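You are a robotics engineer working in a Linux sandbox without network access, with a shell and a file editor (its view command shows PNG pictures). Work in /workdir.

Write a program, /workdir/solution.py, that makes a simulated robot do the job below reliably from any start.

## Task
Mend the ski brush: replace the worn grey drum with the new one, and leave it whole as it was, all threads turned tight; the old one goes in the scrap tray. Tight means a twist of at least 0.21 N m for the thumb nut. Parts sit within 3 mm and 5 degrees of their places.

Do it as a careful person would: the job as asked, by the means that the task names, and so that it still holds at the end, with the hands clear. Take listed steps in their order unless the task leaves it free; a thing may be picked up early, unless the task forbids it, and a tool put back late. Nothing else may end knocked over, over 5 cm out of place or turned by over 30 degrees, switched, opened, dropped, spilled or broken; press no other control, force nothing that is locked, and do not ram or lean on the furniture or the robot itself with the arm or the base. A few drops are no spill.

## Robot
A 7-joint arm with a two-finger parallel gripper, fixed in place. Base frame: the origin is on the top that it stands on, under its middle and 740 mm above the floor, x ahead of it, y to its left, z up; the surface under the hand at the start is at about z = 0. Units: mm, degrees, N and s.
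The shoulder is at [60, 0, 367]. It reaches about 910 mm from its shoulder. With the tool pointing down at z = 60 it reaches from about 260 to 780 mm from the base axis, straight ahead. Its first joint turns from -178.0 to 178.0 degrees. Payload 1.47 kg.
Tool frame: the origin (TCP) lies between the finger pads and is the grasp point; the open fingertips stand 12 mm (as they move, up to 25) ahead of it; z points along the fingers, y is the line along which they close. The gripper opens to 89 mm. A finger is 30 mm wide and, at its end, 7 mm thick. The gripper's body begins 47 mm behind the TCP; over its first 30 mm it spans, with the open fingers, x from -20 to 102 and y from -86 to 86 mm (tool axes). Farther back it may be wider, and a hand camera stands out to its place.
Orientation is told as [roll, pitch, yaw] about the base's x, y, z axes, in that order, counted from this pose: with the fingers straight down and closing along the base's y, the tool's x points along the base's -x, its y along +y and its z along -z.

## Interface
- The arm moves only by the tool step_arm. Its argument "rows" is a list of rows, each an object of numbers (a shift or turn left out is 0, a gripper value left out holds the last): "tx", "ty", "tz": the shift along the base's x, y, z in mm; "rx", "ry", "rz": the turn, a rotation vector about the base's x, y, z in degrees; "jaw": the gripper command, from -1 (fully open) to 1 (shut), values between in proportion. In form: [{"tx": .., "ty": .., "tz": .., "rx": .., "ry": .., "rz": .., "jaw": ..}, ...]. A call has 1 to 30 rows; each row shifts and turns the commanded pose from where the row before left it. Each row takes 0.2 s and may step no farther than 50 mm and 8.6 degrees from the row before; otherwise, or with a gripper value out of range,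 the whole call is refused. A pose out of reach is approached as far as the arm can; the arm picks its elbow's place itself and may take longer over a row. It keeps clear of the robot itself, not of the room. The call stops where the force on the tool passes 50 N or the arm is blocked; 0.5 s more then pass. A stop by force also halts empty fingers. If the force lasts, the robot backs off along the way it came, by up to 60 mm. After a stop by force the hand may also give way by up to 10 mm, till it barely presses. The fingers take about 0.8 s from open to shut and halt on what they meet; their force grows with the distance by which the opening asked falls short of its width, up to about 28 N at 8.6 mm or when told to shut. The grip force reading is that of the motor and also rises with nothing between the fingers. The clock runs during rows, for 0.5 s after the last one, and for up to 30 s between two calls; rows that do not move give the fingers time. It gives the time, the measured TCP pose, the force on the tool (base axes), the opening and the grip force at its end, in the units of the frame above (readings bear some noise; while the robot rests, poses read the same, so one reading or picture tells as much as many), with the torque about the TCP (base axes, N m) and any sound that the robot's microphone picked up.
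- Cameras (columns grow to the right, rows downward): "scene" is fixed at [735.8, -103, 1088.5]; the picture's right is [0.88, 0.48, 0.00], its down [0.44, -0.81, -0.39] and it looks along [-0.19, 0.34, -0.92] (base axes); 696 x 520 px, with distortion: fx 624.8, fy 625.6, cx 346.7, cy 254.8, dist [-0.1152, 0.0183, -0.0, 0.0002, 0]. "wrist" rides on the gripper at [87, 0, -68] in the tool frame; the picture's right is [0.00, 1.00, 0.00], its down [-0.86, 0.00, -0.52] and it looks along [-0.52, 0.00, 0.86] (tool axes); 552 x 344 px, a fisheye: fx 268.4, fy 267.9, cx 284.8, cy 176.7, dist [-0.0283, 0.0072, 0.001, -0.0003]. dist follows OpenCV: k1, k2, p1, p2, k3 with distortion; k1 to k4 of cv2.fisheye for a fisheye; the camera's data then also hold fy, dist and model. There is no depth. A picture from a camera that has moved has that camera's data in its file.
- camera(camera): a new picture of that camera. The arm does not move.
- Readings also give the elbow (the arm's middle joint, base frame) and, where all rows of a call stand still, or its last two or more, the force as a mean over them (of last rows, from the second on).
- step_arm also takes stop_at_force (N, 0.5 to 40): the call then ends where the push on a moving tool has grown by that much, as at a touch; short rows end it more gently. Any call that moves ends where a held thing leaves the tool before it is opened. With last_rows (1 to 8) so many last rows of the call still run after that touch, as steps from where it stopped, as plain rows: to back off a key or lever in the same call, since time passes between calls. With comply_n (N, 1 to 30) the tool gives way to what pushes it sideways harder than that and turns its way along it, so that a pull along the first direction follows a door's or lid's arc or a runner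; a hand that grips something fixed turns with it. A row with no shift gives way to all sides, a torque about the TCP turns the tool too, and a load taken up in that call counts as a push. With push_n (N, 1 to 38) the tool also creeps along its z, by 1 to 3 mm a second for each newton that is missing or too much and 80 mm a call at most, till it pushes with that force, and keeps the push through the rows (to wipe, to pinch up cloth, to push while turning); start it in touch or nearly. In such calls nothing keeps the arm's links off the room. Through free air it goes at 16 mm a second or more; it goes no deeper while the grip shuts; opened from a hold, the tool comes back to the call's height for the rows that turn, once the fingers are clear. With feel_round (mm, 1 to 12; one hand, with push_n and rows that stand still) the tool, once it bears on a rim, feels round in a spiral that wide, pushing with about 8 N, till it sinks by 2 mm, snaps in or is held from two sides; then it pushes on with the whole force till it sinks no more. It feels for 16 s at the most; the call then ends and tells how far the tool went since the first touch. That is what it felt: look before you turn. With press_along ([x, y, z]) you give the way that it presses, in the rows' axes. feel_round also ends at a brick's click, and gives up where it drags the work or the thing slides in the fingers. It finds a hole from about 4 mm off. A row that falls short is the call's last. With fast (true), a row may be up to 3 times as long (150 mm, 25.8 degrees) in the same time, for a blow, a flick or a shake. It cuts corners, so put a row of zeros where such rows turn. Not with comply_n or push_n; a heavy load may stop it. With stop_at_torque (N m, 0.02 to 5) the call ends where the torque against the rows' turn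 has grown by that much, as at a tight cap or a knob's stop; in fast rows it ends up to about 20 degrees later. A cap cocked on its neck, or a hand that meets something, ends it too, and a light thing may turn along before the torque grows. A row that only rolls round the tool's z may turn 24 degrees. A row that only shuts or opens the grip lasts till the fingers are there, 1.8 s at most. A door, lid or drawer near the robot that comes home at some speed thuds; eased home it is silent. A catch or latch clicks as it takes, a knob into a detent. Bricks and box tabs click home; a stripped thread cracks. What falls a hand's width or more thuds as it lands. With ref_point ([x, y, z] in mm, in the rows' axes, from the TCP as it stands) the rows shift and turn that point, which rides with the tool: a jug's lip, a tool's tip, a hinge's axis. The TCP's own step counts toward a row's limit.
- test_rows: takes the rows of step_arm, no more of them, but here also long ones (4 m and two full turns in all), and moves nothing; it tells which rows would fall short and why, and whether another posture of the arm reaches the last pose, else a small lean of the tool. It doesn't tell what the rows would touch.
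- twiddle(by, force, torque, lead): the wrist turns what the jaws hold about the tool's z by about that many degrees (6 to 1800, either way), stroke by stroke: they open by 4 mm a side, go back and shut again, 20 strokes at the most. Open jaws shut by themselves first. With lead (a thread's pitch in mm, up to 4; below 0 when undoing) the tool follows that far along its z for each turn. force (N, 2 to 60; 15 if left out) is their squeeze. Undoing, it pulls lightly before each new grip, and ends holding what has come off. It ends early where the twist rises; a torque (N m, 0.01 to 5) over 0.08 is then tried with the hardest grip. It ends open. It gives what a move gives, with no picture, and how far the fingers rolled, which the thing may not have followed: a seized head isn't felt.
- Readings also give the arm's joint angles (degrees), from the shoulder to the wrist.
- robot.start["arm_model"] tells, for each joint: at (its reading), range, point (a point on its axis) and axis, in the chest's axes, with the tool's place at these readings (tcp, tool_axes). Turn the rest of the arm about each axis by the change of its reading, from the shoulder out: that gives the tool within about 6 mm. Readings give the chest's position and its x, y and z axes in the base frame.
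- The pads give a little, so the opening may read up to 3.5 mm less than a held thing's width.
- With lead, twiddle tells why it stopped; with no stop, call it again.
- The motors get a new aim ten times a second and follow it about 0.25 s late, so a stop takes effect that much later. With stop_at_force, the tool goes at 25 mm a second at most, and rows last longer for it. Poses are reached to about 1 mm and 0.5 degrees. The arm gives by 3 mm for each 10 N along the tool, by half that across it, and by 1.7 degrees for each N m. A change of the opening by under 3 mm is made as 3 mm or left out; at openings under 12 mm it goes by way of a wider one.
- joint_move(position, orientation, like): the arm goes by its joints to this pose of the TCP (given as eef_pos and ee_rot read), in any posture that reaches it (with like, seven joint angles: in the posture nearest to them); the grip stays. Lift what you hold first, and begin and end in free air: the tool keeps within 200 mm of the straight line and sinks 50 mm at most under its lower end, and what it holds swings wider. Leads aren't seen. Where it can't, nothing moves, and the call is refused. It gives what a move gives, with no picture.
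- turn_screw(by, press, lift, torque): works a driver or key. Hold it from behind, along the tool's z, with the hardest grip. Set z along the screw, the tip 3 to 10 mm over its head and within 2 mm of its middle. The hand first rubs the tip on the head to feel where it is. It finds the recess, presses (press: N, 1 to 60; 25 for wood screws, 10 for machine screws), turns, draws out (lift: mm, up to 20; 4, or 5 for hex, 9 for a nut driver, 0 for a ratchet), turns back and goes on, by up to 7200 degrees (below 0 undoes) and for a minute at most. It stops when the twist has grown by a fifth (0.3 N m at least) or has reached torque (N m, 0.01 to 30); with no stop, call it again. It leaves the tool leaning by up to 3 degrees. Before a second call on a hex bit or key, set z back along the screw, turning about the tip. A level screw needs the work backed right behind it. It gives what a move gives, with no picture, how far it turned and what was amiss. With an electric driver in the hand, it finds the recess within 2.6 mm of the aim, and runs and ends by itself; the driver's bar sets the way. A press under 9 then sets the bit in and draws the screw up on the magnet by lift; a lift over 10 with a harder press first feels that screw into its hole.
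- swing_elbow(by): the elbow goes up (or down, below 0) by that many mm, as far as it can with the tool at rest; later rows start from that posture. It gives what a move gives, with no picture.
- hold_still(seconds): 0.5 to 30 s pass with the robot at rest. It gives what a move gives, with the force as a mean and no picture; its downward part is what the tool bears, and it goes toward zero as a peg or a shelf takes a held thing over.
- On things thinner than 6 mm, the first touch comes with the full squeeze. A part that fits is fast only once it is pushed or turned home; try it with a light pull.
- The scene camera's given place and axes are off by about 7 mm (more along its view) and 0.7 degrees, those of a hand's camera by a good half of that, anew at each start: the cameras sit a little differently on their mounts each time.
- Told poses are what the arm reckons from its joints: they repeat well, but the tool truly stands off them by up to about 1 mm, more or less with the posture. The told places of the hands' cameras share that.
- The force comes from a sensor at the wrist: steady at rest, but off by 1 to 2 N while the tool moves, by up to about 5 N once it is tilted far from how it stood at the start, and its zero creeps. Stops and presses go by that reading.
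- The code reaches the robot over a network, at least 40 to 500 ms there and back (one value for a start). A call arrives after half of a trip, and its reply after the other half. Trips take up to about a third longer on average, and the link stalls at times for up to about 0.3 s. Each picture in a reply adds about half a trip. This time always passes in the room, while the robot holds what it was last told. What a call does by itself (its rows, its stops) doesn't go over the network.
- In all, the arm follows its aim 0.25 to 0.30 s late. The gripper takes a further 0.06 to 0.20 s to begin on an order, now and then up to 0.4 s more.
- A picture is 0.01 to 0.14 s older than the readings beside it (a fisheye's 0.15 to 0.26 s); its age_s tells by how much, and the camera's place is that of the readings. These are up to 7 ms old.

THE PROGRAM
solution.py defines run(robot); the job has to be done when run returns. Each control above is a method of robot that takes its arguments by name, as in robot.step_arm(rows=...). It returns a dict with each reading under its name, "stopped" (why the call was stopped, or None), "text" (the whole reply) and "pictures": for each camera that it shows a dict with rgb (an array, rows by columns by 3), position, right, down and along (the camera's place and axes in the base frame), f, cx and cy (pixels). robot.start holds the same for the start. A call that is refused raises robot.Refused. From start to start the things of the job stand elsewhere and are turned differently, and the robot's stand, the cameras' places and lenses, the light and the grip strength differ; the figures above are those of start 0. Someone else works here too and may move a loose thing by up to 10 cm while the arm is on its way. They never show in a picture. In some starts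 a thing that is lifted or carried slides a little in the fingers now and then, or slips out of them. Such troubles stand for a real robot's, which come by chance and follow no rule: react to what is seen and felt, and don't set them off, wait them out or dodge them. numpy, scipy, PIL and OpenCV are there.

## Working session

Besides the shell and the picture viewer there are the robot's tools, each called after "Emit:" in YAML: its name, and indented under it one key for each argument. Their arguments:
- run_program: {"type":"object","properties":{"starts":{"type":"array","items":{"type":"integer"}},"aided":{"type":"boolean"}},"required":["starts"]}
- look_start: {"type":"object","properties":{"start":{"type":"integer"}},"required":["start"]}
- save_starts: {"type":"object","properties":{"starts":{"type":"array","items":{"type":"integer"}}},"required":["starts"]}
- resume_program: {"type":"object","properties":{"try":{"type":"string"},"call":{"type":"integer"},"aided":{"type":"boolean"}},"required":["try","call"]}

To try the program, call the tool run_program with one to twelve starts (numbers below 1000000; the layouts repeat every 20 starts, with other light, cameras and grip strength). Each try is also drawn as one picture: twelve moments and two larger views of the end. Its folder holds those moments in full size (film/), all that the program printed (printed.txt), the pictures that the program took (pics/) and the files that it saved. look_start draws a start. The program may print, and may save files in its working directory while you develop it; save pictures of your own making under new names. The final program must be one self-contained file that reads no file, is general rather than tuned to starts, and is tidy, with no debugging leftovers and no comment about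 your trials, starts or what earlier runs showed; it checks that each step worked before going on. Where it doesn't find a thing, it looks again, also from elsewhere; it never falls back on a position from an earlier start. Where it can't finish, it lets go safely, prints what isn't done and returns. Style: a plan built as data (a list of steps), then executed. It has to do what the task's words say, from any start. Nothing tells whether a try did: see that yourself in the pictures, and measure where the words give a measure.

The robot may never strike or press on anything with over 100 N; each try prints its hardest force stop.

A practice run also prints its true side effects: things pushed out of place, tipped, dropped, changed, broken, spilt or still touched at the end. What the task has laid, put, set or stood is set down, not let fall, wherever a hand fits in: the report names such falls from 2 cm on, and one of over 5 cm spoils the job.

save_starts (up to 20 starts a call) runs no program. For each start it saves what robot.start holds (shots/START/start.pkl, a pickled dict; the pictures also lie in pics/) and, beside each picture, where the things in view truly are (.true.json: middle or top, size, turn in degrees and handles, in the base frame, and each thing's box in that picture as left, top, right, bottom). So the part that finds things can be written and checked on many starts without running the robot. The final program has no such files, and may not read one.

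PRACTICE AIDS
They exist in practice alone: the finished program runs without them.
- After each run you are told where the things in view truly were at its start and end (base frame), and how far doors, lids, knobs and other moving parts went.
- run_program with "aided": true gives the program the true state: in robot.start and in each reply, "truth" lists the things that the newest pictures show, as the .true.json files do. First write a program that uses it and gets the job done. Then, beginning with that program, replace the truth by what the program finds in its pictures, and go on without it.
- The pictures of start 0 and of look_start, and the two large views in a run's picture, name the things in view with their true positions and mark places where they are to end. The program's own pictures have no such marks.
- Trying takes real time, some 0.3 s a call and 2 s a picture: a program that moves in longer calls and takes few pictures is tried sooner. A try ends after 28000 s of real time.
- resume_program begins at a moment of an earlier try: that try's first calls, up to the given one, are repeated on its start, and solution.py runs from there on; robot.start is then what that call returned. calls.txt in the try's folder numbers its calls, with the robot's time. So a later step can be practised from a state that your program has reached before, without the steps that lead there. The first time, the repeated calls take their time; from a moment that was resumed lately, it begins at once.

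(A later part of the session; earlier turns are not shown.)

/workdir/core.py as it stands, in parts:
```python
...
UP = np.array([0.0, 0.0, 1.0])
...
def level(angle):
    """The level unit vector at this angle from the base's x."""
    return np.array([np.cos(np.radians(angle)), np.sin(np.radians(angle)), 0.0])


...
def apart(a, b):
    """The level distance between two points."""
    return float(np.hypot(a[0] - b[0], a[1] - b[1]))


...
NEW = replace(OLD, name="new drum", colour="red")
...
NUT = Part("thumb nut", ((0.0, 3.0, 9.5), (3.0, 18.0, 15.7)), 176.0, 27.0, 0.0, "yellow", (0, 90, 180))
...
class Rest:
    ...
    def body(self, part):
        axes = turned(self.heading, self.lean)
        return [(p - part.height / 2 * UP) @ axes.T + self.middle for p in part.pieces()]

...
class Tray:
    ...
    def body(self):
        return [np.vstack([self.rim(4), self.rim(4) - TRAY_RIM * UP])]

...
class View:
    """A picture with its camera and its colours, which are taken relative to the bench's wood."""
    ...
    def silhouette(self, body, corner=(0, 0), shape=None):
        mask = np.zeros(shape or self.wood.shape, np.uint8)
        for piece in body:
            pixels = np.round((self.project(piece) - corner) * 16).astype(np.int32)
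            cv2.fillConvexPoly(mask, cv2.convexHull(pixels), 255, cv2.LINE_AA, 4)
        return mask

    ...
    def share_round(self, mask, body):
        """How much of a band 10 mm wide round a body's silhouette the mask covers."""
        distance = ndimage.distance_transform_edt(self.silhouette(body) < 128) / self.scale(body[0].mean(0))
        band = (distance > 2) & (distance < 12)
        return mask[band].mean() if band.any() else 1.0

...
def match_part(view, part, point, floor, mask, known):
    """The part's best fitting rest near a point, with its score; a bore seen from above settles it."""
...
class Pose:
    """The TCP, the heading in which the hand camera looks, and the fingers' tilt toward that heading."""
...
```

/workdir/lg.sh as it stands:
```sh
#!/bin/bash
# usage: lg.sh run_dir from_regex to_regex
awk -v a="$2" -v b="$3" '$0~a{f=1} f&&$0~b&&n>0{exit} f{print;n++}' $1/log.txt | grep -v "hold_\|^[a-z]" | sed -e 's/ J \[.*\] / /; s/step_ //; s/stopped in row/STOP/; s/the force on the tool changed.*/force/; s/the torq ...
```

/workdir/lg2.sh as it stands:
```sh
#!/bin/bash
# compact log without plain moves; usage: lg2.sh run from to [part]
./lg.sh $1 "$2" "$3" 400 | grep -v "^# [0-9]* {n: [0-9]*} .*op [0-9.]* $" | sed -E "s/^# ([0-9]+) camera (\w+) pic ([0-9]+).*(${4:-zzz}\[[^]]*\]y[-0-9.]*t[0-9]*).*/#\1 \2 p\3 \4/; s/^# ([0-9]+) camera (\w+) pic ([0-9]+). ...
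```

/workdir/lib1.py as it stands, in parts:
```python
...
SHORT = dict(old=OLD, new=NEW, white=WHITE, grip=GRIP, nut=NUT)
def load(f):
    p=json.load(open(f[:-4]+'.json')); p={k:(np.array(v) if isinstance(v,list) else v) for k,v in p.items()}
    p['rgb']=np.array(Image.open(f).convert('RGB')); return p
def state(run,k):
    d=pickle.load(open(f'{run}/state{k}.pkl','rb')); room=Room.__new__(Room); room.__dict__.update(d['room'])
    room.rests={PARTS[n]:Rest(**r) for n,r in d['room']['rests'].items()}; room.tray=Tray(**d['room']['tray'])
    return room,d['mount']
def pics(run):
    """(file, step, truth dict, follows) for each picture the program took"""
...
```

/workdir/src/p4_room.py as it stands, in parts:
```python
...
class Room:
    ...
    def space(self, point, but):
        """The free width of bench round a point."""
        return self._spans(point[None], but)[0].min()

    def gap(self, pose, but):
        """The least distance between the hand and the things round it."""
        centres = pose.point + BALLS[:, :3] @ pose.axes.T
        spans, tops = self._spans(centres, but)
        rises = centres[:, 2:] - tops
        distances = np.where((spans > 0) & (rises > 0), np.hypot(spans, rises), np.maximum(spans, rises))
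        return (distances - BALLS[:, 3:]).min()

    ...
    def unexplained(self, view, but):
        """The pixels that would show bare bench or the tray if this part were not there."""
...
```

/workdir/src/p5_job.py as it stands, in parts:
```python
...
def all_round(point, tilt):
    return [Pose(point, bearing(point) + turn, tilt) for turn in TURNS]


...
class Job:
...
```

View /workdir/runs/015_start25/film.png

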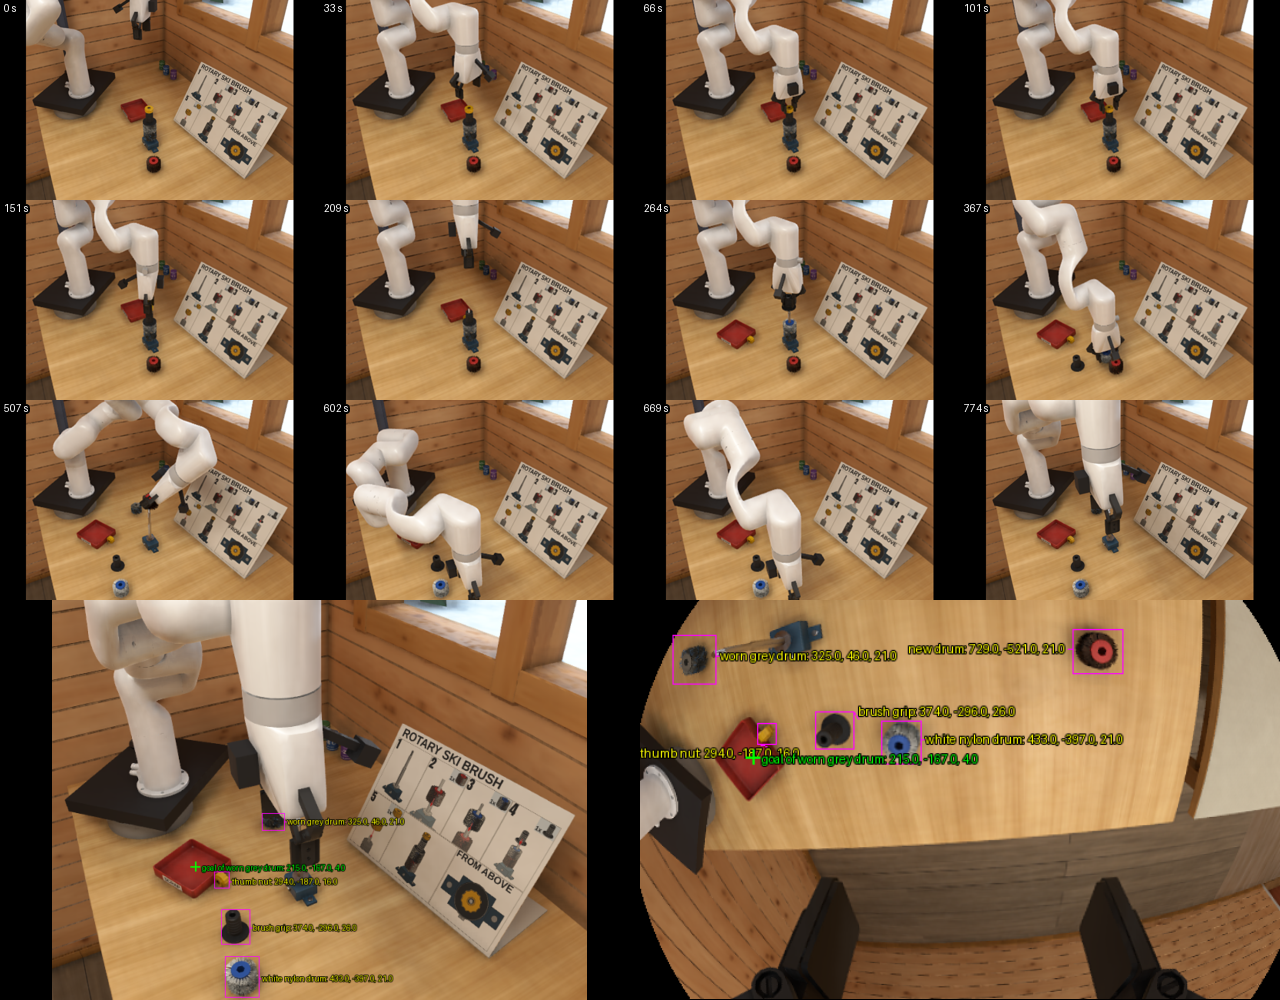

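```bash
cd /workdir && ./lg.sh runs/015_start25 "INJECT drop thumb" "STEP 2" 150 | grep -v camera | head -50; echo =====28; sed -n 687,790p runs/015_start28/log.txt | grep -v "hold_\|^[a-z]" | sed -e 's/step_ //; s/stopped in row/STOP/; s/the force on the tool changed.*/force/; s/stop_at_//; s/^ *//' -e "s/'//g; s/ new\[.* nut/ nut/" | cut -c1-190
```

```text
INJECT drop thumb nut [ 330.3 -175.5  189.4]
# 107 {n: 4} t 180.3 [325.5, -176.7, 160.6] [0.0, 0.1, -89.1] F [-0.1, 0.0, 0.0] Mz -0.01 op 43.7 
# 108 {n: 2} t 181.8 [325.6, -176.8, 160.7] [0.0, 0.1, -89.1] F [0.1, -0.1, -0.1] Mz -0.01 op 0.0 
<! set_down Trouble(dropped)
<! take_off Trouble(dropped)
> recover 
# 109 {n: 1} t 183.8 [325.6, -176.8, 160.7] [0.0, 0.1, -89.1] F [0.0, 0.0, -0.2] Mz 0.0 op 88.8 
# 110 {n: 1} t 184.7 [325.1, -176.5, 171.7] [0.0, 0.0, -89.1] F [0.2, 0.0, 0.0] Mz 0.0 op 88.8 
> take_off  thumb nut
> find  thumb nut
> examine  thumb nut [ 325.6 -176.8    9. ]
# 112 {n: 2} t 186.1 [326.2, -156.4, 130.7] [-0.2, 0.1, -93.5] F [-0.4, 0.0, 0.0] Mz 0.0 op 88.8 
< spot None
# 116 {n: 26} t 193.7 [324.3, -196.2, 130.3] [-0.3, -0.1, 86.5] F [0.0, 0.1, 0.0] Mz 0.0 op 88.8 
< spot None
< spot None
# 120 {n: 30} t 202.5 [455.2, -149.4, 390.9] [0.0, -0.1, -66.8] F [0.0, -0.1, 0.0] Mz -0.01 op 88.8 
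# 121 {n: 1} t 203.5 [459.7, -148.5, 399.8] [0.1, -0.2, -60.1] F [0.2, 0.2, 0.1] Mz -0.01 op 88.8 
< spot None
# 124 {n: 14} t 208.6 [459.6, -147.8, 400.4] [0.1, -0.1, -155.4] F [0.0, -0.1, -0.1] Mz -0.01 op 88.8 
< spot Rest([393.3  -8.3  15.7] l90 h62 cNone)
> examine  thumb nut [393.3  -8.3  15.7]
# 128 {n: 11} t 213.7 [403.5, 9.6, 130.3] [-0.1, -0.2, -121.1] F [0.1, 0.1, -0.1] Mz -0.01 op 88.8 
< spot Rest([393.8  -9.1  15.7] l90 h59 cNone)
# 132 {n: 26} t 222.2 [383.0, -26.1, 129.9] [-0.1, -0.3, 58.3] F [-0.1, 0.1, -0.2] Mz 0.0 op 88.8 
< spot Rest([395.6  -5.3  15.7] l90 h241 cNone)
< examine Rest([394.7  -7.2  15.7] l90 h240 cNone)
< find Rest([394.7  -7.2  15.7] l90 h240 cNone)
> put_right  thumb nut Rest([394.7  -7.2  15.7] l90 h240 cNone)
> grasp_anyhow  thumb nut Rest([394.7  -7.2  15.7] l90 h240 cNone)
> grasp  thumb nut Rest([394.7  -7.2  15.7] l90 h240 cNone) Pose([394.7  -7.2  27. ] d61 t0) (12.0, 75.0)
# 136 {n: 1} t 226.1 [383.2, -26.2, 129.9] [-0.1, -0.3, 58.4] F [-0.2, 0.2, -0.2] Mz 0.0 op 60.9 
# 137 {n: 3} t 227.5 [395.4, -7.6, 71.8] [0.2, 0.0, 60.2] F [-0.1, 0.0, 0.0] Mz 0.0 op 60.9 
# 140 {force: 6.0, n: 9} t 231.4 [395.4, -6.9, 27.3] [0.1, 0.0, 60.2] F [-0.3, 0.1, 0.1] Mz 0.0 op 60.9 
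# 141 {n: 2} t 237.4 [395.0, -7.2, 28.9] [0.3, 0.0, 60.1] F [0.2, -0.4, 3.7] Mz -0.1 op 34.9 
< grasp_anyhow Pose([394.7  -7.2  27. ] d61 t0)
> lift  thumb nut
# 142 {force: 12.0, n: 3} t 238.7 [394.6, -7.0, 42.4] [-0.1, -0.1, 60.3] F [-0.2, 0.1, -1.9] Mz 0.0 op 34.9 
< parking Pose([ 293.5 -183.3   27. ] d110 t0)
> set_down  thumb nut Pose([ 293.5 -183.3   27. ] d110 t0) Rest([ 293.5 -183.3   15.7] l90 h252 cNone)
# 144 {n: 11} t 242.2 [292.9, -183.1, 62.0] [-0.4, 0.0, 71.7] F [0.2, 0.1, -1.6] Mz 0.0 op 34.9 
# 145 {force: 5.0, n: 17} t 245.6 [293.5, -183.8, 28.8] [0.3, 0.0, 71.7] F [0.6, 0.5, 0.5] Mz -0.09 op 34.9 STOP 14: force
> release  thumb nut Rest([ 293.5 -183.3   15.7] l90 h252 cNone)
# 146 {n: 1} t 247.3 [293.5, -183.6, 28.7] [0.3, -0.1, 71.7] F [-0.1, 0.3, 0.1] Mz 0.0 op 58.8 
# 147 {n: 1} t 248.4 [293.2, -182.9, 71.5] [0.0, 0.0, 71.8] F [-0.3, 0.2, 0.5] Mz -0.01 op 58.8 
=====28
> put_right  thumb nut Rest([237.9  14.8  15.7] l90 h-15 cNone)
> grasp_anyhow  thumb nut Rest([237.9  14.8  15.7] l90 h-15 cNone)
> grasp  thumb nut Rest([237.9  14.8  15.7] l90 h-15 cNone) Pose([237.9  14.8  27. ] d290 t0) (12.0, 75.0)
# 482 {n: 1} t 974.0 [298.1, 29.3, 198.3] [0.1, -0.2, -145.7] F [0.0, 0.6, 0.0] Mz 0.0 op 62.0 J [-17, -40, 30, 171, 25, 48, -45] 
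# 483 {n: 12} t 978.7 [237.8, 14.5, 74.8] [-0.1, 0.0, -65.1] F [0.0, 0.7, 0.0] Mz 0.01 op 62.0 J [66, -28, -95, 177, -89, 28, -55] 
# 484 {force: 10.0, n: 1} t 979.9 [237.5, 14.3, 71.2] [-0.2, 0.0, -65.2] F [-0.1, 0.1, 0.1] Mz 0.01 op 62.0 J [69, -28, -98, 176, -91, 28, -54] 
# 486 camera wrist pic 60 nut[240.0, 17.0, 16.0]y77.0t90 old[289.0, 79.0, 25.0]y-39.0t0
# 487 {force: 6.0, n: 9} t 984.5 [237.9, 15.1, 45.6] [-0.1, 0.0, -65.2] F [0.1, 0.4, -0.1] Mz 0.0 op 62.0 J [85, -36, -116, 172, -105, 33, -44] STOP 7: force
<! grasp Trouble(the fingers met something over the thumb nut)
<! grasp_anyhow Trouble(the fingers met something over the thumb nut)
<! put_right Trouble(the fingers met something over the thumb nut)
<! screw_on Trouble(the fingers met something over the thumb nut)
> recover 
# 488 {n: 1} t 986.0 [238.2, 15.2, 45.7] [-0.1, 0.0, -65.2] F [0.0, 0.3, -0.3] Mz 0.01 op 88.8 J [85, -36, -116, 172, -105, 33, -44] 
# 489 {n: 1} t 987.1 [238.5, 14.6, 75.3] [0.2, -0.1, -65.3] F [-0.2, 0.3, -0.2] Mz 0.01 op 88.8 J [66, -27, -94, 177, -89, 27, -55] 
> screw_on  thumb nut
> find  thumb nut
# 490 {n: 13} t 990.8 [298.8, 18.7, 400.6] [0.2, -0.1, -65.3] F [-0.1, 0.5, -0.2] Mz 0.0 op 88.8 J [56, -61, -30, 142, -26, 94, -77] 
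# 491 joint {position: [299.3618640074832, 18.552401423095198, 400.00752], orientation: [0.0, 0.0, -175.5679934386373], like: [4.432006561362685, 0, 0, 115, 0, 70, 0.0]} t 993.5 [299.2, 18.4
> examine  thumb nut [237.9  14.8  15.7]
# 493 {n: 19} t 998.8 [300.0, -4.3, 130.2] [0.3, 0.0, 64.5] F [0.0, 0.3, -0.1] Mz 0.01 op 88.8 J [-24, -20, 31, 174, 24, 25, 99] 
# 495 camera wrist pic 61 nut[240.0, 17.0, 16.0]y77.0t90 old[289.0, 78.0, 25.0]y-40.0t0
< spot Rest([239.9  16.8  15.7] l90 h172 cNone)
# 497 {n: 28} t 1009.2 [296.7, 41.9, 235.7] [0.1, 0.0, -114.6] F [0.3, 0.4, 0.1] Mz 0.01 op 88.8 J [20, -43, -11, 168, -9, 55, -48] 
# 499 camera wrist pic 62 nut[240.0, 17.0, 16.0]y77.0t90 old[289.0, 78.0, 25.0]y-40.0t0
< spot Rest([238.4  13.9  15.7] l90 h160 cNone)
< examine Rest([239.2  15.3  15.7] l90 h166 cNone)
< find Rest([239.2  15.3  15.7] l90 h346 cNone)
> put_right  thumb nut Rest([239.2  15.3  15.7] l90 h346 cNone)
> grasp_anyhow  thumb nut Rest([239.2  15.3  15.7] l90 h346 cNone)
> grasp  thumb nut Rest([239.2  15.3  15.7] l90 h346 cNone) Pose([239.2  15.3  27. ] d110 t0) (12.0, 75.0)
# 501 {n: 1} t 1014.6 [296.9, 41.9, 235.7] [0.1, 0.0, -114.6] F [-0.1, 0.4, 0.2] Mz 0.0 op 62.0 J [20, -43, -11, 168, -9, 55, -48] 
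# 502 {n: 19} t 1020.5 [239.2, 15.1, 77.6] [-0.2, -0.2, 115.0] F [-0.2, 0.6, -0.2] Mz 0.0 op 62.0 J [63, -35, -94, 177, -90, 35, 123] 
# 503 {force: 10.0, n: 2} t 1021.8 [239.2, 15.2, 71.4] [-0.2, -0.2, 115.1] F [0.1, 0.4, -0.1] Mz 0.0 op 62.0 J [68, -35, -99, 176, -93, 34, 126] 
# 505 camera wrist pic 63 nut[240.0, 17.0, 16.0]y77.0t90 old[289.0, 78.0, 25.0]y-40.0t0
# 506 {force: 6.0, n: 9} t 1026.5 [239.7, 15.1, 26.6] [-0.2, -0.3, 115.1] F [-0.1, 0.3, 0.2] Mz 0.01 op 62.0 J [87, -46, -123, 170, -113, 40, 138] 
# 507 {n: 2} t 1032.6 [239.0, 16.3, 29.3] [-0.3, -0.1, 114.9] F [0.8, 2.3, 7.5] Mz -0.08 op 20.8 J [86, -45, -122, 170, -112, 40, 139] 
< grasp_anyhow Pose([239.2  15.3  27. ] d110 t0)
> lift  thumb nut
# 508 {force: 12.0, n: 4} t 1034.4 [238.7, 15.0, 40.9] [0.2, 0.2, 115.0] F [0.0, 0.5, -2.2] Mz 0.01 op 20.8 J [83, -42, -117, 172, -107, 39, 136] 
< parking Pose([ 286.7 -213.2   27. ] d260 t0)
> set_down  thumb nut Pose([ 286.7 -213.2   27. ] d260 t0) Rest([ 286.7 -213.2   15.7] l90 h448 cNone)
# 510 {n: 16} t 1039.3 [286.6, -213.5, 61.2] [0.3, 0.0, -143.5] F [0.4, 0.1, -2.1] Mz 0.0 op 20.8 J [52, -48, -111, 152, -85, 44, -23] 
# 511 {force: 5.0, n: 17} t 1042.9 [287.3, -213.0, 29.0] [-0.2, 0.0, -143.1] F [-0.3, 0.4, 0.5] Mz 0.04 op 21.2 J [58, -53, -119, 149, -92, 44, -19] STOP 13: force
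> release  thumb nut Rest([ 286.7 -213.2   15.7] l90 h448 cNone)
# 512 {n: 1} t 1044.4 [287.3, -213.0, 28.9] [-0.1, 0.1, -143.1] F [0.1, 0.3, -0.4] Mz 0.01 op 44.4 J [58, -53, -119, 149, -92, 44, -19] 
# 513 {n: 1} t 1045.6 [287.0, -213.1, 72.3] [0.0, 0.1, -143.1] F [0.3, 0.4, -0.1] Mz 0.0 op 44.4 J [50, -47, -108, 153, -81, 45, -25] 
> find  thumb nut
# 514 {n: 11} t 1048.7 [286.5, -212.5, 400.2] [0.0, 0.0, -143.1] F [-0.5, 0.4, -0.1] Mz 0.0 op 44.4 J [24, -54, -44, 132, -34, 92, -43] 
# 515 joint {position: [286.776835695748, -213.1564329088792, 399.99024], orientation: [0.0, 0.0, 136.7733198434437], like: [-43.22668015655631, 0, 0, 115, 0, 70, 0.0]} t 1051.1 [286.5, -213
> examine  thumb nut [ 286.7 -213.2   15.7]
# 516 {n: 1} t 1052.8 [286.8, -213.1, 400.1] [-0.1, -0.1, 136.7] F [-0.2, 0.5, -0.4] Mz 0.0 op 88.8 J [-42, -33, -1, 135, -1, 78, 1] 
# 518 {n: 18} t 1057.9 [267.4, -219.4, 129.9] [0.3, -0.1, 16.9] F [0.0, 0.4, -0.2] Mz 0.01 op 88.8 J [-66, -6, 20, 163, 6, 23, 112] 
# 520 camera wrist pic 64 nut[293.0, -210.0, 16.0]y-143.0t90 old[230.0, -177.0, 25.0]y47.0t0
< spot Rest([ 295.5 -213.4   15.7] l90 h119 cNone)
# 522 {n: 26} t 1067.4 [314.2, -207.1, 129.7] [0.1, -0.2, -162.1] F [-0.1, 0.5, -0.3] Mz 0.0 op 88.8 J [-48, -1, 10, 158, 0, 23, -57] 
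# 524 camera wrist pic 65 nut[293.0, -210.0, 16.0]y-143.0t90 old[230.0, -177.0, 25.0]y47.0t0
< spot Rest([ 293.3 -211.1   15.7] l90 h-58 cNone)
< examine Rest([ 294.4 -212.3   15.7] l90 h-59 cNone)
< find Rest([ 294.4 -212.3   15.7] l90 h121 cNone)
> put_right  thumb nut Rest([ 294.4 -212.3   15.7] l90 h121 cNone)
> grasp  thumb nut Rest([ 294.4 -212.3   15.7] l90 h121 cNone) Pose([ 286.9 -199.6   31. ] d162 t-45)
# 526 {n: 1} t 1072.2 [314.3, -207.0, 129.9] [0.1, -0.2, -162.2] F [-0.5, 0.4, -0.2] Mz 0.0 op 61.6 J [-49, -1, 10, 158, 0, 23, -57] 
# 527 {n: 19} t 1078.7 [286.8, -199.9, 71.4] [-0.6, 45.0, 119.9] F [0.0, 0.6, -0.2] Mz 0.0 op 61.6 J [74, 66, -52, 161, 175, 24, -75] 
# 529 camera wrist pic 66 nut[293.0, -210.0, 16.0]y-143.0t90 old[230.0, -177.0, 25.0]y47.0t0
# 530 {force: 6.0, n: 9} t 1083.0 [286.8, -199.7, 51.0] [-0.3, 44.9, 120.2] F [0.1, 1.8, 1.6] Mz -0.04 op 61.6 J [76, 73, -46, 159, 175, 26, -65] STOP 7: force
<! grasp Trouble(the fingers met something over the thumb nut)
<! put_right Trouble(the fingers met something over the thumb nut)
<! screw_on Trouble(the fingers met something over the thumb nut)
> recover 
# 531 {n: 1} t 1084.5 [286.7, -199.8, 51.0] [-0.4, 44.9, 120.0] F [0.1, 0.6, -0.2] Mz -0.02 op 88.8 J [76, 73, -46, 159, 175, 26, -65] 
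# 532 {n: 1} t 1085.6 [286.7, -199.9, 61.2] [-0.5, 44.9, 120.0] F [0.0, 0.8, -0.1] Mz -0.02 op 88.8 J [77, 72, -48, 160, 172, 26, -63] 
> screw_on  thumb nut
> find  thumb nut
# 533 {n: 12} t 1089.0 [286.7, -199.5, 399.8] [0.1, 45.1, 120.6] F [0.0, 0.5, -0.3] Mz 0.0 op 88.8 J [152, 39, -168, 146, 147, -43, -118] 
# 534 joint_move REFUSED it found no way there; nothing moved {position: [286.8804029211729, -199.6227509097873, 399.99872], orientation: [0.0, 0.0, 138.65677794580557], like: [-41.343222054
<! find Refused(it found no way there; nothing moved)
<! screw_on Refused(it found no way there; nothing moved)
> recover 
# 535 {n: 1} t 1090.6 [286.4, -199.6, 409.8] [0.1, 45.1, 120.6] F [0.1, 0.4, -0.1] Mz 0.0 op 88.8 J [151, 39, -168, 144, 149, -44, -121] 
> screw_on  thumb nut
> find  thumb nut
# 536 {n: 1} t 1091.7 [286.6, -199.6, 399.8] [0.1, 45.1, 120.6] F [-0.3, 0.4, 0.0] Mz 0.04 op 88.8 J [150, 39, -167, 146, 148, -42, -120] 
# 537 joint_move REFUSED it found no way there; nothing moved {position: [286.8226130324808, -199.61925637004398, 399.96819660799997], orientation: [0.0, 0.0, 138.65003666145424], like: [-41
<! find Refused(it found no way there; nothing moved)
<! screw_on Refused(it found no way there; nothing moved)
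> recover 
# 538 {n: 1} t 1093.3 [286.8, -199.4, 410.4] [0.1, 45.2, 120.6] F [0.1, 0.6, -0.3] Mz -0.01 op 88.8 J [151, 39, -168, 144, 149, -44, -121] 
> screw_on  thumb nut
> find  thumb nut
# 539 {n: 1} t 1094.5 [287.0, -199.8, 399.7] [0.1, 45.2, 120.6] F [-0.4, 0.5, 0.0] Mz 0.04 op 88.8 J [150, 39, -167, 145, 148, -42, -120] 
# 540 joint_move REFUSED it found no way there; nothing moved {position: [286.8351396706918, -199.61757859160522, 399.9785216090112], orientation: [0.0, 0.0, 138.65184474338295], like: [-41.
<! find Refused(it found no way there; nothing moved)
<! screw_on Refused(it found no way there; nothing moved)
> recover 
# 541 {n: 1} t 1096.2 [286.7, -199.7, 410.1] [0.1, 45.2, 120.6] F [-0.3, 0.6, -0.2] Mz 0.02 op 88.8 J [151, 39, -168, 144, 149, -44, -121] 
> screw_on  thumb nut
```

```bash
cd /workdir && ./lg2.sh runs/015_start27 "INJECT drop grip" "recover" grip | head; ./lg2.sh runs/015_start27 "INJECT drop grip" "XXX" grip | sed -n 5,45p; cat t11.py; echo ==== 24;  ./lg2.sh runs/015_start24 "STEP 7" "STEP 8" grip | head -90
```

```text
INJECT drop grip [417.1 160.5 270. ]
SOUND [heard: thud]
<! set_down Trouble(dropped)
<! take_off Trouble(dropped)
> recover 
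> take_off  grip
> find  grip
> examine  grip [412.  176.6  26. ]
#145 wrist p14 grip[468.0, 165.0, 20.0]y72.0t104
< spot None
#149 wrist p15 grip[468.0, 165.0, 20.0]y72.0t104
< spot None
#150 scene p16 grip[468.0, 165.0, 20.0]y72.0t104
< spot None
#154 wrist p17 grip[468.0, 165.0, 20.0]y72.0t104
< spot None
#157 wrist p18 grip[468.0, 165.0, 20.0]y72.0t104
< spot Rest([  77.  -153.4   20.3] l106 h97 cNone)
> examine  grip [  77.  -153.4   20.3]
#161 wrist p19 grip[468.0, 165.0, 20.0]y72.0t104
< spot None
#165 wrist p20 grip[468.0, 165.0, 20.0]y72.0t104
< spot None
#168 wrist p21 grip[468.0, 165.0, 20.0]y72.0t104
< spot None
#171 wrist p22 grip[468.0, 165.0, 20.0]y72.0t104
< spot None
#175 wrist p23 grip[468.0, 165.0, 20.0]y72.0t104
< spot None
#178 wrist p24 grip[468.0, 165.0, 20.0]y72.0t104
< spot None
#181 wrist p25 grip[468.0, 165.0, 20.0]y72.0t104
< spot None
#184 wrist p26 grip[468.0, 165.0, 20.0]y72.0t104
< spot None
#188 wrist p27 grip[468.0, 165.0, 20.0]y72.0t104
< spot None
#191 wrist p28 grip[468.0, 165.0, 20.0]y72.0t104
< spot None
#194 wrist p29 grip[468.0, 165.0, 20.0]y72.0t104
< spot None
#197 wrist p30 grip[468.0, 165.0, 20.0]y72.0t104
< spot None
<! find Trouble(the grip is not to be found)
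<! take_off Trouble(the grip is not to be found)
from lib1 import *
ims=[]
for spec in sys.argv[1:]:
    run,names=spec.split(':'); run='runs/'+run
    for f,step,tr,part,nxt in pics(run):
        if f.split('/')[-1].split('_')[0] in names.split(','):
            room,mount=state(run,step)
            v=View(load(f),mount if 'wrist' in f else np.zeros(6))
            t0=room.tray; tray=room.tray=find_tray(v,room.tray.middle) or room.tray
            known=room.unexplained(v,part)
            trayed = v.reddish & (v.silhouette(tray.body()) > 0)
            mask = ndimage.binary_fill_holes(v.yellow if part is NUT else ~v.wood & ~trayed)
            key=[k for k,p in SHORT.items() if p is part][0]
            r=find_part(v,part,tr[key][0] if key in tr else at_height(v.position,0),known,tray)
            m=np.full(v.rgb.shape,200,np.uint8); m[trayed]=(255,150,150); m[mask]=0; m[~known]=m[~known]//2+np.array([0,0,100],np.uint8)
            im=v.rgb.astype(np.uint8).copy()
            for body,col in ((tray.body(),(0,255,255)),)+(((r.body(part),(0,255,0)),) if r else ()):
                cs,_=cv2.findContours((v.silhouette(body)>127).astype(np.uint8),cv2.RETR_EXTERNAL,cv2.CHAIN_APPROX_NONE)
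                cv2.drawContours(m,cs,-1,col,1)
            print(f,t0.middle,tray.middle,r and (r.middle,r.lean))
            ims+=[im,m]
mont(ims,4)
==== 24
STEP 7 after call 392
> put_on  grip
> find  grip
> examine  grip [574.5 161.   26. ]
#397 wrist p47 grip[574.0, 161.0, 26.0]y113.0t180
< spot Rest([574.2 161.4  26. ] l180 h-6 cNone)
#401 wrist p48 grip[574.0, 161.0, 26.0]y113.0t180
< spot Rest([574.3 160.8  26. ] l180 h7 cNone)
< examine Rest([574.2 161.1  26. ] l180 h0 cNone)
< find Rest([574.2 161.1  26. ] l180 h0 cNone)
> put_right  grip Rest([574.2 161.1  26. ] l180 h0 cNone)
> grasp  grip Rest([574.2 161.1  26. ] l180 h0 cNone) Pose([566.2 174.9  31. ] d101 t-29)
#406 wrist p49 grip[574.0, 161.0, 26.0]y113.0t180
# 407 {force: 6.0, n: 13} t 698.9 [566.2, 175.2, 30.8] [0.0, 29.1, 120.1] F [-0.1, -0.3, 0.1] Mz 0.02 op 84.0 
<! grasp Trouble(the fingers missed the grip)
<! put_right Trouble(the fingers missed the grip)
<! put_on Trouble(the fingers missed the grip)
> recover 
> put_on  grip
> find  grip
> examine  grip [574.2 161.1  26. ]
#414 wrist p50 grip[574.0, 160.0, 26.0]y114.0t180
< spot Rest([574.3 160.   26. ] l180 h7 cNone)
#418 wrist p51 grip[574.0, 160.0, 26.0]y114.0t180
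< spot Rest([574.1 160.4  26. ] l180 h-1 cNone)
< examine Rest([574.2 160.2  26. ] l180 h3 cNone)
< find Rest([574.2 160.2  26. ] l180 h3 cNone)
> put_right  grip Rest([574.2 160.2  26. ] l180 h3 cNone)
> grasp  grip Rest([574.2 160.2  26. ] l180 h3 cNone) Pose([579. 145.  31.] d272 t-29)
#423 wrist p52 grip[574.0, 160.0, 26.0]y114.0t180
# 424 {force: 6.0, n: 13} t 726.1 [579.2, 145.2, 30.9] [-0.1, 28.9, -72.2] F [0.1, -0.6, 0.2] Mz -0.04 op 84.4 
<! grasp Trouble(the fingers missed the grip)
<! put_right Trouble(the fingers missed the grip)
<! put_on Trouble(the fingers missed the grip)
> recover 
> put_on  grip
> find  grip
> examine  grip [574.2 160.2  26. ]
#431 wrist p53 grip[574.0, 160.0, 26.0]y113.0t180
< spot Rest([573.6 160.9  26. ] l180 h-4 cNone)
#435 wrist p54 grip[574.0, 160.0, 26.0]y113.0t180
< spot Rest([573.7 160.1  26. ] l180 h5 cNone)
< examine Rest([573.6 160.5  26. ] l180 h0 cNone)
< find Rest([573.6 160.5  26. ] l180 h0 cNone)
> put_right  grip Rest([573.6 160.5  26. ] l180 h0 cNone)
> grasp  grip Rest([573.6 160.5  26. ] l180 h0 cNone) Pose([569.6 145.   31. ] d239 t-29)
#440 wrist p55 grip[574.0, 160.0, 26.0]y113.0t180
# 441 {force: 6.0, n: 13} t 757.9 [569.3, 144.7, 31.3] [-0.2, 29.0, -104.8] F [-0.1, -0.4, -0.2] Mz -0.02 op 84.4 
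<! grasp Trouble(the fingers missed the grip)
<! put_right Trouble(the fingers missed the grip)
<! put_on Trouble(the fingers missed the grip)
> recover 
> put_on  grip
> find  grip
# 446 joint {position: [569.5608571578956, 144.95842985689902, 399.97007974961986], orientation: [0.0, 0.0, -164.12015752964135], like: [15.8798424703
> examine  grip [573.6 160.5  26. ]
#450 wrist p56
< spot Rest([572.8 161.2  26. ] l180 h-4 cNone)
#454 wrist p57
< spot Rest([572.8 161.8  26. ] l180 h1 cNone)
< examine Rest([572.8 161.5  26. ] l180 h-2 cNone)
< find Rest([572.8 161.5  26. ] l180 h-2 cNone)
> put_right  grip Rest([572.8 161.5  26. ] l180 h-2 cNone)
> grasp  grip Rest([572.8 161.5  26. ] l180 h-2 cNone) Pose([583.8 149.9  31. ] d297 t-29)
#459 wrist p58
# 460 {force: 6.0, n: 13} t 791.7 [584.1, 150.0, 30.5] [0.1, 28.8, -46.6] F [0.1, -0.2, 0.1] Mz -0.03 op 84.0 
<! grasp Trouble(the fingers missed the grip)
<! put_right Trouble(the fingers missed the grip)
<! put_on Trouble(the fingers missed the grip)
> recover 
> put_on  grip
> find  grip
> examine  grip [572.8 161.5  26. ]
#467 wrist p59 grip[571.0, 161.0, 26.0]y109.0t180
< spot Rest([571.2 162.   26. ] l180 h4 cNone)
#471 wrist p60 grip[571.0, 161.0, 26.0]y109.0t180
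< spot Rest([571.3 161.8  26. ] l180 h-3 cNone)
< examine Rest([571.2 161.9  26. ] l180 h0 cNone)
< find Rest([571.2 161.9  26. ] l180 h0 cNone)
> put_right  grip Rest([571.2 161.9  26. ] l180 h0 cNone)
> grasp  grip Rest([571.2 161.9  26. ] l180 h0 cNone) Pose([563.2 175.7  31. ] d101 t-29)
#476 wrist p61 grip[571.0, 161.0, 26.0]y109.0t180
# 477 {force: 6.0, n: 13} t 819.9 [563.2, 176.3, 30.4] [0.0, 29.1, 120.3] F [0.2, -0.2, -0.2] Mz -0.01 op 84.0 
> lift  grip
# 479 {force: 12.0, n: 3} t 822.9 [562.9, 176.0, 45.4] [0.0, 29.0, 120.4] F [0.2, -0.2, -0.8] Mz -0.01 op 28.1 
<! parking Trouble(there is no room to set the grip down)
<! put_right Trouble(there is no room to set the grip down)
<! put_on Trouble(there is no room to set the grip down)
> recover 
> lift  grip
```

```bash
cd /workdir && grep -n "no room" -B6 runs/015_start22/log.txt | head -20 | cut -c1-220; grep -n "no room" -B6 runs/015_start24/log.txt | head -20| cut -c1-220; grep "^ *# 408\|^ *# 425\|^ *# 442" runs/015_start24/log.txt | cut -c1-150; ls runs/015_start27/pics | grep png | sed -n 14,30p | tr '\n' ' '; python t11.py 015_start27:$(ls runs/015_start27/pics | grep png | cut -d_ -f1 | sort -n | sed -n '16,17p;19,22p' | tr '\n' ',')
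```

```text
337-         # 241 camera wrist pic 22 new[525.0, 163.0, 24.0]y-126.0t5 white[336.0, 228.0, 27.0]y155.0t90 grip[490.0, 139.0, 26.0]y173.0t0 nut[395.0, 123.0, 9.0]y-141.0t0 old[245.0, 310.0, 25.0]y-22.0t0
338-         # 242 step_ {'stop_at_force': 6.0, 'n': 11} t 492.9 [526.3, 164.2, 27.1] [0.1, -0.3, -130.7] F [-0.1, 0.2, 0.3] Mz 0.0 op 84.8 J [2, 40, 15, 119, -25, 24, -12] 
339-         # 243 step_ {'n': 2} t 495.1 [526.3, 164.2, 27.0] [0.1, -0.3, -130.7] F [0.0, 0.2, 0.4] Mz 0.0 op 54.7 J [2, 40, 15, 119, -25, 24, -12] 
340-     < grasp_anyhow Pose([526.4 163.8  27. ] d210 t0)
341-     > lift  new drum
342-       # 244 step_ {'stop_at_force': 12.0, 'n': 3} t 496.7 [526.5, 163.6, 41.7] [0.1, -0.4, -130.8] F [0.3, 0.3, -0.3] Mz 0.0 op 54.7 J [2, 38, 16, 120, -24, 26, -13] 
343:     <! parking Trouble('there is no room to set the new drum down')
344:   <! put_right Trouble('there is no room to set the new drum down')
345: <! put_on Trouble('there is no room to set the new drum down')
154-       # 123 hold_ {'seconds': 0.5} t 200.7 [420.6, 174.3, 57.8] [0.0, -44.7, 120.0] F [-0.2, 0.0, -0.3] Mz -0.02 op 61.6 J [-26, 40, 33, 128, 28, 42, 39] 
155-       # 124 camera wrist pic 13 new[283.0, 172.0, 21.0]y-175.0t0 white[380.0, 270.0, 103.0]y0.0t0 grip[380.0, 270.0, 150.0]y0.0t0 nut[416.0, 181.0, 9.0]y164.0t180 old[380.0, 270.0, 61.0]y0.0t0
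156-       # 125 step_ {'stop_at_force': 6.0, 'n': 6} t 203.0 [420.4, 173.0, 30.3] [0.0, -44.7, 120.0] F [-0.3, 0.1, -0.7] Mz -0.04 op 61.6 J [-25, 45, 31, 126, 28, 39, 37] 
157-       # 126 step_ {'n': 2} t 204.8 [420.6, 173.8, 30.6] [0.2, -45.0, 119.9] F [-0.3, -0.3, -0.2] Mz -0.04 op 30.8 J [-25, 45, 31, 126, 28, 40, 37] 
158-     > lift  thumb nut
159-       # 127 step_ {'stop_at_force': 12.0, 'n': 3} t 206.1 [420.1, 173.9, 45.3] [0.2, -45.0, 119.8] F [-0.3, 0.1, -0.8] Mz -0.04 op 30.8 J [-25, 43, 32, 127, 28, 41, 38] 
160:     <! parking Trouble('there is no room to set the thumb nut down')
161:   <! put_right Trouble('there is no room to set the thumb nut down')
162: <! take_off Trouble('there is no room to set the thumb nut down')
--
688-       # 475 hold_ {'seconds': 0.5} t 816.0 [563.4, 175.9, 91.7] [0.0, 29.1, 120.4] F [0.1, -0.2, -0.1] Mz 0.0 op 84.0 J [57, 40, -31, 115, -18, 32, 108] 
689-       # 476 camera wrist pic 61 new[380.0, 270.0, 61.0]y-180.0t0 white[380.0, 270.0, 103.0]y-60.0t180 grip[571.0, 161.0, 26.0]y109.0t180 nut[427.0, 114.0, 9.0]y-179.0t180
690-       # 477 step_ {'stop_at_force': 6.0, 'n': 13} t 819.9 [563.2, 176.3, 30.4] [0.0, 29.1, 120.3] F [0.2, -0.2, -0.2] Mz -0.01 op 84.0 J [55, 49, -29, 112, -17, 26, 110] 
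691-       # 478 step_ {'n': 2} t 821.6 [563.1, 176.2, 30.5] [0.0, 29.1, 120.3] F [0.2, -0.3, -0.4] Mz -0.02 op 28.1 J [55, 49, -29, 112, -17, 26, 110] 
692-     > lift  grip
693-       # 479 step_ {'stop_at_force': 12.0, 'n': 3} t 822.9 [562.9, 176.0, 45.4] [0.0, 29.0, 120.4] F [0.2, -0.2, -0.8] Mz -0.01 op 28.1 J [56, 47, -30, 113, -17, 27, 109] 
694:     <! parking Trouble('there is no room to set the grip down')
695:   <! put_right Trouble('there is no room to set the grip down')
696: <! put_on Trouble('there is no room to set the grip down')
       # 408 step_ {'n': 2} t 700.6 [566.2, 175.1, 31.0] [0.0, 29.1, 120.0] F [0.0, -0.4, 0.0] Mz 0.02 op 48.4 J [89, 84, -65, 107, 64, 46, 59] 
       # 425 step_ {'n': 2} t 728.4 [579.1, 145.0, 31.0] [0.0, 28.9, -72.2] F [-0.3, -0.7, 0.1] Mz -0.06 op 48.8 J [31, 53, -29, 99, 65, 60, -145] 
       # 442 step_ {'n': 2} t 760.2 [569.4, 144.7, 31.1] [-0.1, 29.0, -104.8] F [0.2, -0.4, -0.2] Mz 0.01 op 48.4 J [41, 48, -34, 114, 89, 48, -133] 
153_wrist.png 157_wrist.png 176_wrist.png 181_wrist.png 182_scene.png 186_wrist.png 190_wrist.png 194_wrist.png 199_wrist.png 202_wrist.png 206_wrist.png 210_wrist.png 214_wrist.png 217_wrist.png 220_wrist.png 225_wrist.png 228_wrist.png runs/015_start27/pics/176_wrist.png [196.63 160.84   0.  ] [196.75 160.8    0.  ] None
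runs/015_start27/pics/181_wrist.png [196.63 160.84   0.  ] [195.5  159.67   0.  ] None
runs/015_start27/pics/186_wrist.png [196.63 160.84   0.  ] [196.63 160.84   0.  ] None
runs/015_start27/pics/190_wrist.png [196.63 160.84   0.  ] [197.34 160.69   0.  ] (array([  77.04, -153.38,   20.34]), 106)
runs/015_start27/pics/194_wrist.png [196.63 160.84   0.  ] [197.23 167.9    0.  ] None
runs/015_start27/pics/199_wrist.png [196.63 160.84   0.  ] [213.3  169.41   0.  ] None
```

View /workdir/v/a.png

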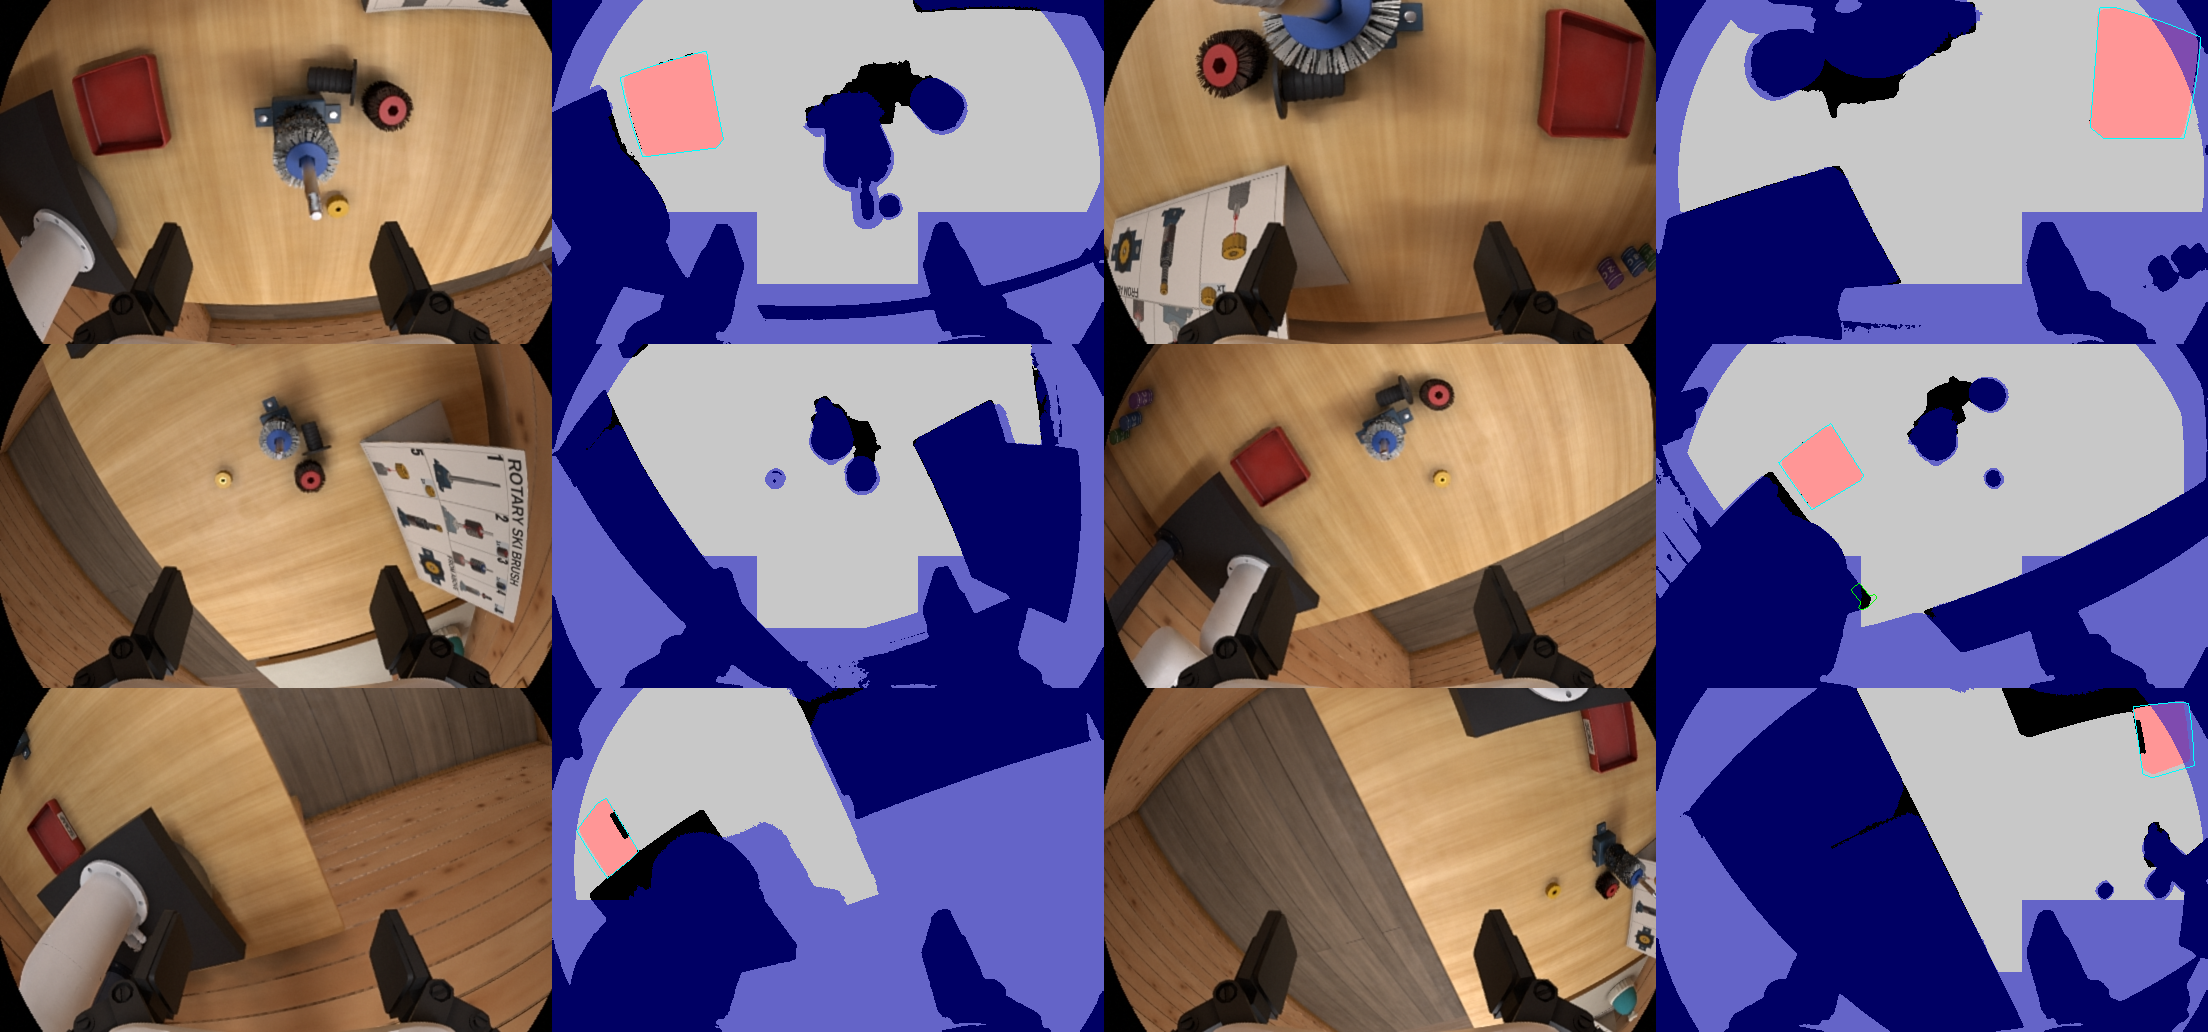

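```bash
cd /workdir && cat > t14.py <<'EOF'
from lib1 import *
class FakeHand:
    def __init__(s,p): s.pose=p; s.point=p.point
    def reaches(s,p): return True
room,mount=state('runs/015_start22',5)
job=Job.__new__(Job); job.room=room; job.shunned=[]; job.hand=FakeHand(Pose(np.array([526,164,42.]),230))
print({p.name:r.middle for p,r in room.rests.items()}, room.brush)
z=27;part=NEW
points = [room.brush + r * level(a) + z * UP for r in (130, 170, 210, 250) for a in range(0, 360, 12)]
points = [point for point in points if 330 < apart(point, (0, 0)) < 600]
points.sort(key=lambda p: 0.2 * apart(p, room.brush) + 0.05 * apart(p, job.hand.point) - min(room.space(p, part), 115))
for p in points[:20]: print(p, round(room.space(p,part)), round(max(room.gap(q,part) for q in all_round(p,0))), [round(room.gap(q,part)) for q in all_round(p,42)[::3]])
EOF
python t14.py; cat > t15.py <<'EOF'
from lib1 import *
for spec in sys.argv[1:]:
    run,names=spec.split(':'); run='runs/'+run
    for f,step,tr,part,nxt in pics(run):
        if f.split('/')[-1].split('_')[0] in names.split(','):
            room,mount=state(run,step)
            v=View(load(f),mount if 'wrist' in f else np.zeros(6)); tray=room.tray
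            known=room.unexplained(v,part)
            trayed = v.reddish & (v.silhouette(tray.body()) > 0)
            mask = ndimage.binary_fill_holes(v.yellow if part is NUT else ~v.wood & ~trayed)
            key=[k for k,p in SHORT.items() if p is part][0]
            s,r=match_part(v,part,tr[key][0],0,mask,known)
            print(f,tr[key],round(s,2),r,round(v.share_round(mask,r.body(part)),2),round(v.share_round(mask&known,r.body(part)),2))
EOF
python t15.py 015_start27:176,181,186,190,202,206
```

```text
{'worn drum': array([245.08, 309.67,  25.  ]), 'thumb nut': array([394.86, 122.53,   9.  ]), 'grip': array([493.44, 140.47,  26.  ]), 'white drum': array([361.1 , 216.88,  27.5 ]), 'new drum': array([605.43,  99.4 ,  21.  ])} [479.86 269.76   0.  ]
[557.11  31.99  27.  ] 99 76 [-46, -61, -33, 3, 44, 17, 10, -1, -36]
[453.72  21.13  27.  ] 99 54 [-56, -64, -45, 27, 8, 17, -36, -13, -2]
[414.86 382.34  27.  ] 75 23 [-54, -45, 12, -48, -61, -60, -56, 2, 6]
[439.68 393.39  27.  ] 75 4 [-73, -22, -2, -63, -62, -63, -60, -25, -7]
[505.99  21.13  27.  ] 93 63 [-59, -61, -46, 26, 18, 3, 8, -36, -2]
[392.87 366.36  27.  ] 72 33 [-30, -68, -6, -30, -60, -61, -30, 13, -8]
[584.86  87.89  27.  ] 78 64 [3, -7, 17, 54, 37, 22, -6, -4, -23]
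[566.84 173.15  27.  ] 53 29 [-14, -14, -1, 18, 23, 14, 4, -32, -66]
[394.86 416.98  27.  ] 69 7 [-54, -22, -20, -60, -61, -59, -46, -20, -12]
[402.6   31.99  27.  ] 75 61 [-47, -60, -31, 23, 19, -19, -18, -14, 17]
[374.68 346.17  27.  ] 54 21 [-15, -67, -31, -9, -61, -63, -10, 5, -10]
[544.75  70.03  27.  ] 60 53 [-14, -25, 13, 26, 7, -12, -14, -22, -14]
[457.91  60.91  27.  ] 60 31 [-32, -34, 5, -12, -14, -10, -14, -14, -20]
[564.86 122.53  27.  ] 47 41 [-14, -6, 14, 37, 18, -4, -12, -35, -42]
[312.57 455.54  27.  ] 76 20 [1, -16, -53, -64, -58, -20, -2, 21, 15]
[501.81  60.91  27.  ] 53 47 [-31, -34, 3, 0, -13, -14, -8, -27, -3]
[354.86  53.25  27.  ] 64 59 [-44, -45, 0, 10, 9, -22, -11, -24, 12]
[366.1  396.09  27.  ] 52 24 [-26, -50, 8, -60, -62, -61, -9, -1, 8]
[361.1  322.63  27.  ] 40 4 [-28, -41, -58, 2, -49, -63, -13, -6, -18]
[544.86 157.17  27.  ] 27 20 [-22, -29, -21, 2, 21, 2, -21, -56, -43]
runs/015_start27/pics/176_wrist.png (array([468., 165.,  20.]), 72.0, 104.0) 0.51 Rest(middle=array([473.11, 166.52,  26.  ]), lean=180, heading=np.float64(-11.576861227707461), corner=None) 0.52 0.2
runs/015_start27/pics/181_wrist.png (array([468., 165.,  20.]), 72.0, 104.0) 0.76 Rest(middle=array([469.27, 167.32,  20.34]), lean=106, heading=np.float64(175.25398524576332), corner=None) 0.48 0.05
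runs/015_start27/pics/186_wrist.png (array([468., 165.,  20.]), 72.0, 104.0) 0.5 Rest(middle=array([473.35, 160.17,  26.  ]), lean=180, heading=np.float64(2.0194107053338386), corner=None) 0.55 0.16
runs/015_start27/pics/190_wrist.png (array([468., 165.,  20.]), 72.0, 104.0) 0.51 Rest(middle=array([482.24, 163.15,  26.  ]), lean=180, heading=np.float64(-17.344428978154994), corner=None) 0.52 0.24
runs/015_start27/pics/202_wrist.png (array([468., 165.,  20.]), 72.0, 104.0) 0.55 Rest(middle=array([467.69, 166.26,  20.34]), lean=106, heading=np.float64(174.6345880560288), corner=None) 0.37 0.2
runs/015_start27/pics/206_wrist.png (array([468., 165.,  20.]), 72.0, 104.0) 0.65 Rest(middle=array([485.29, 166.73,  20.34]), lean=106, heading=np.float64(105.51226153684425), corner=None) 0.51 0.03
```

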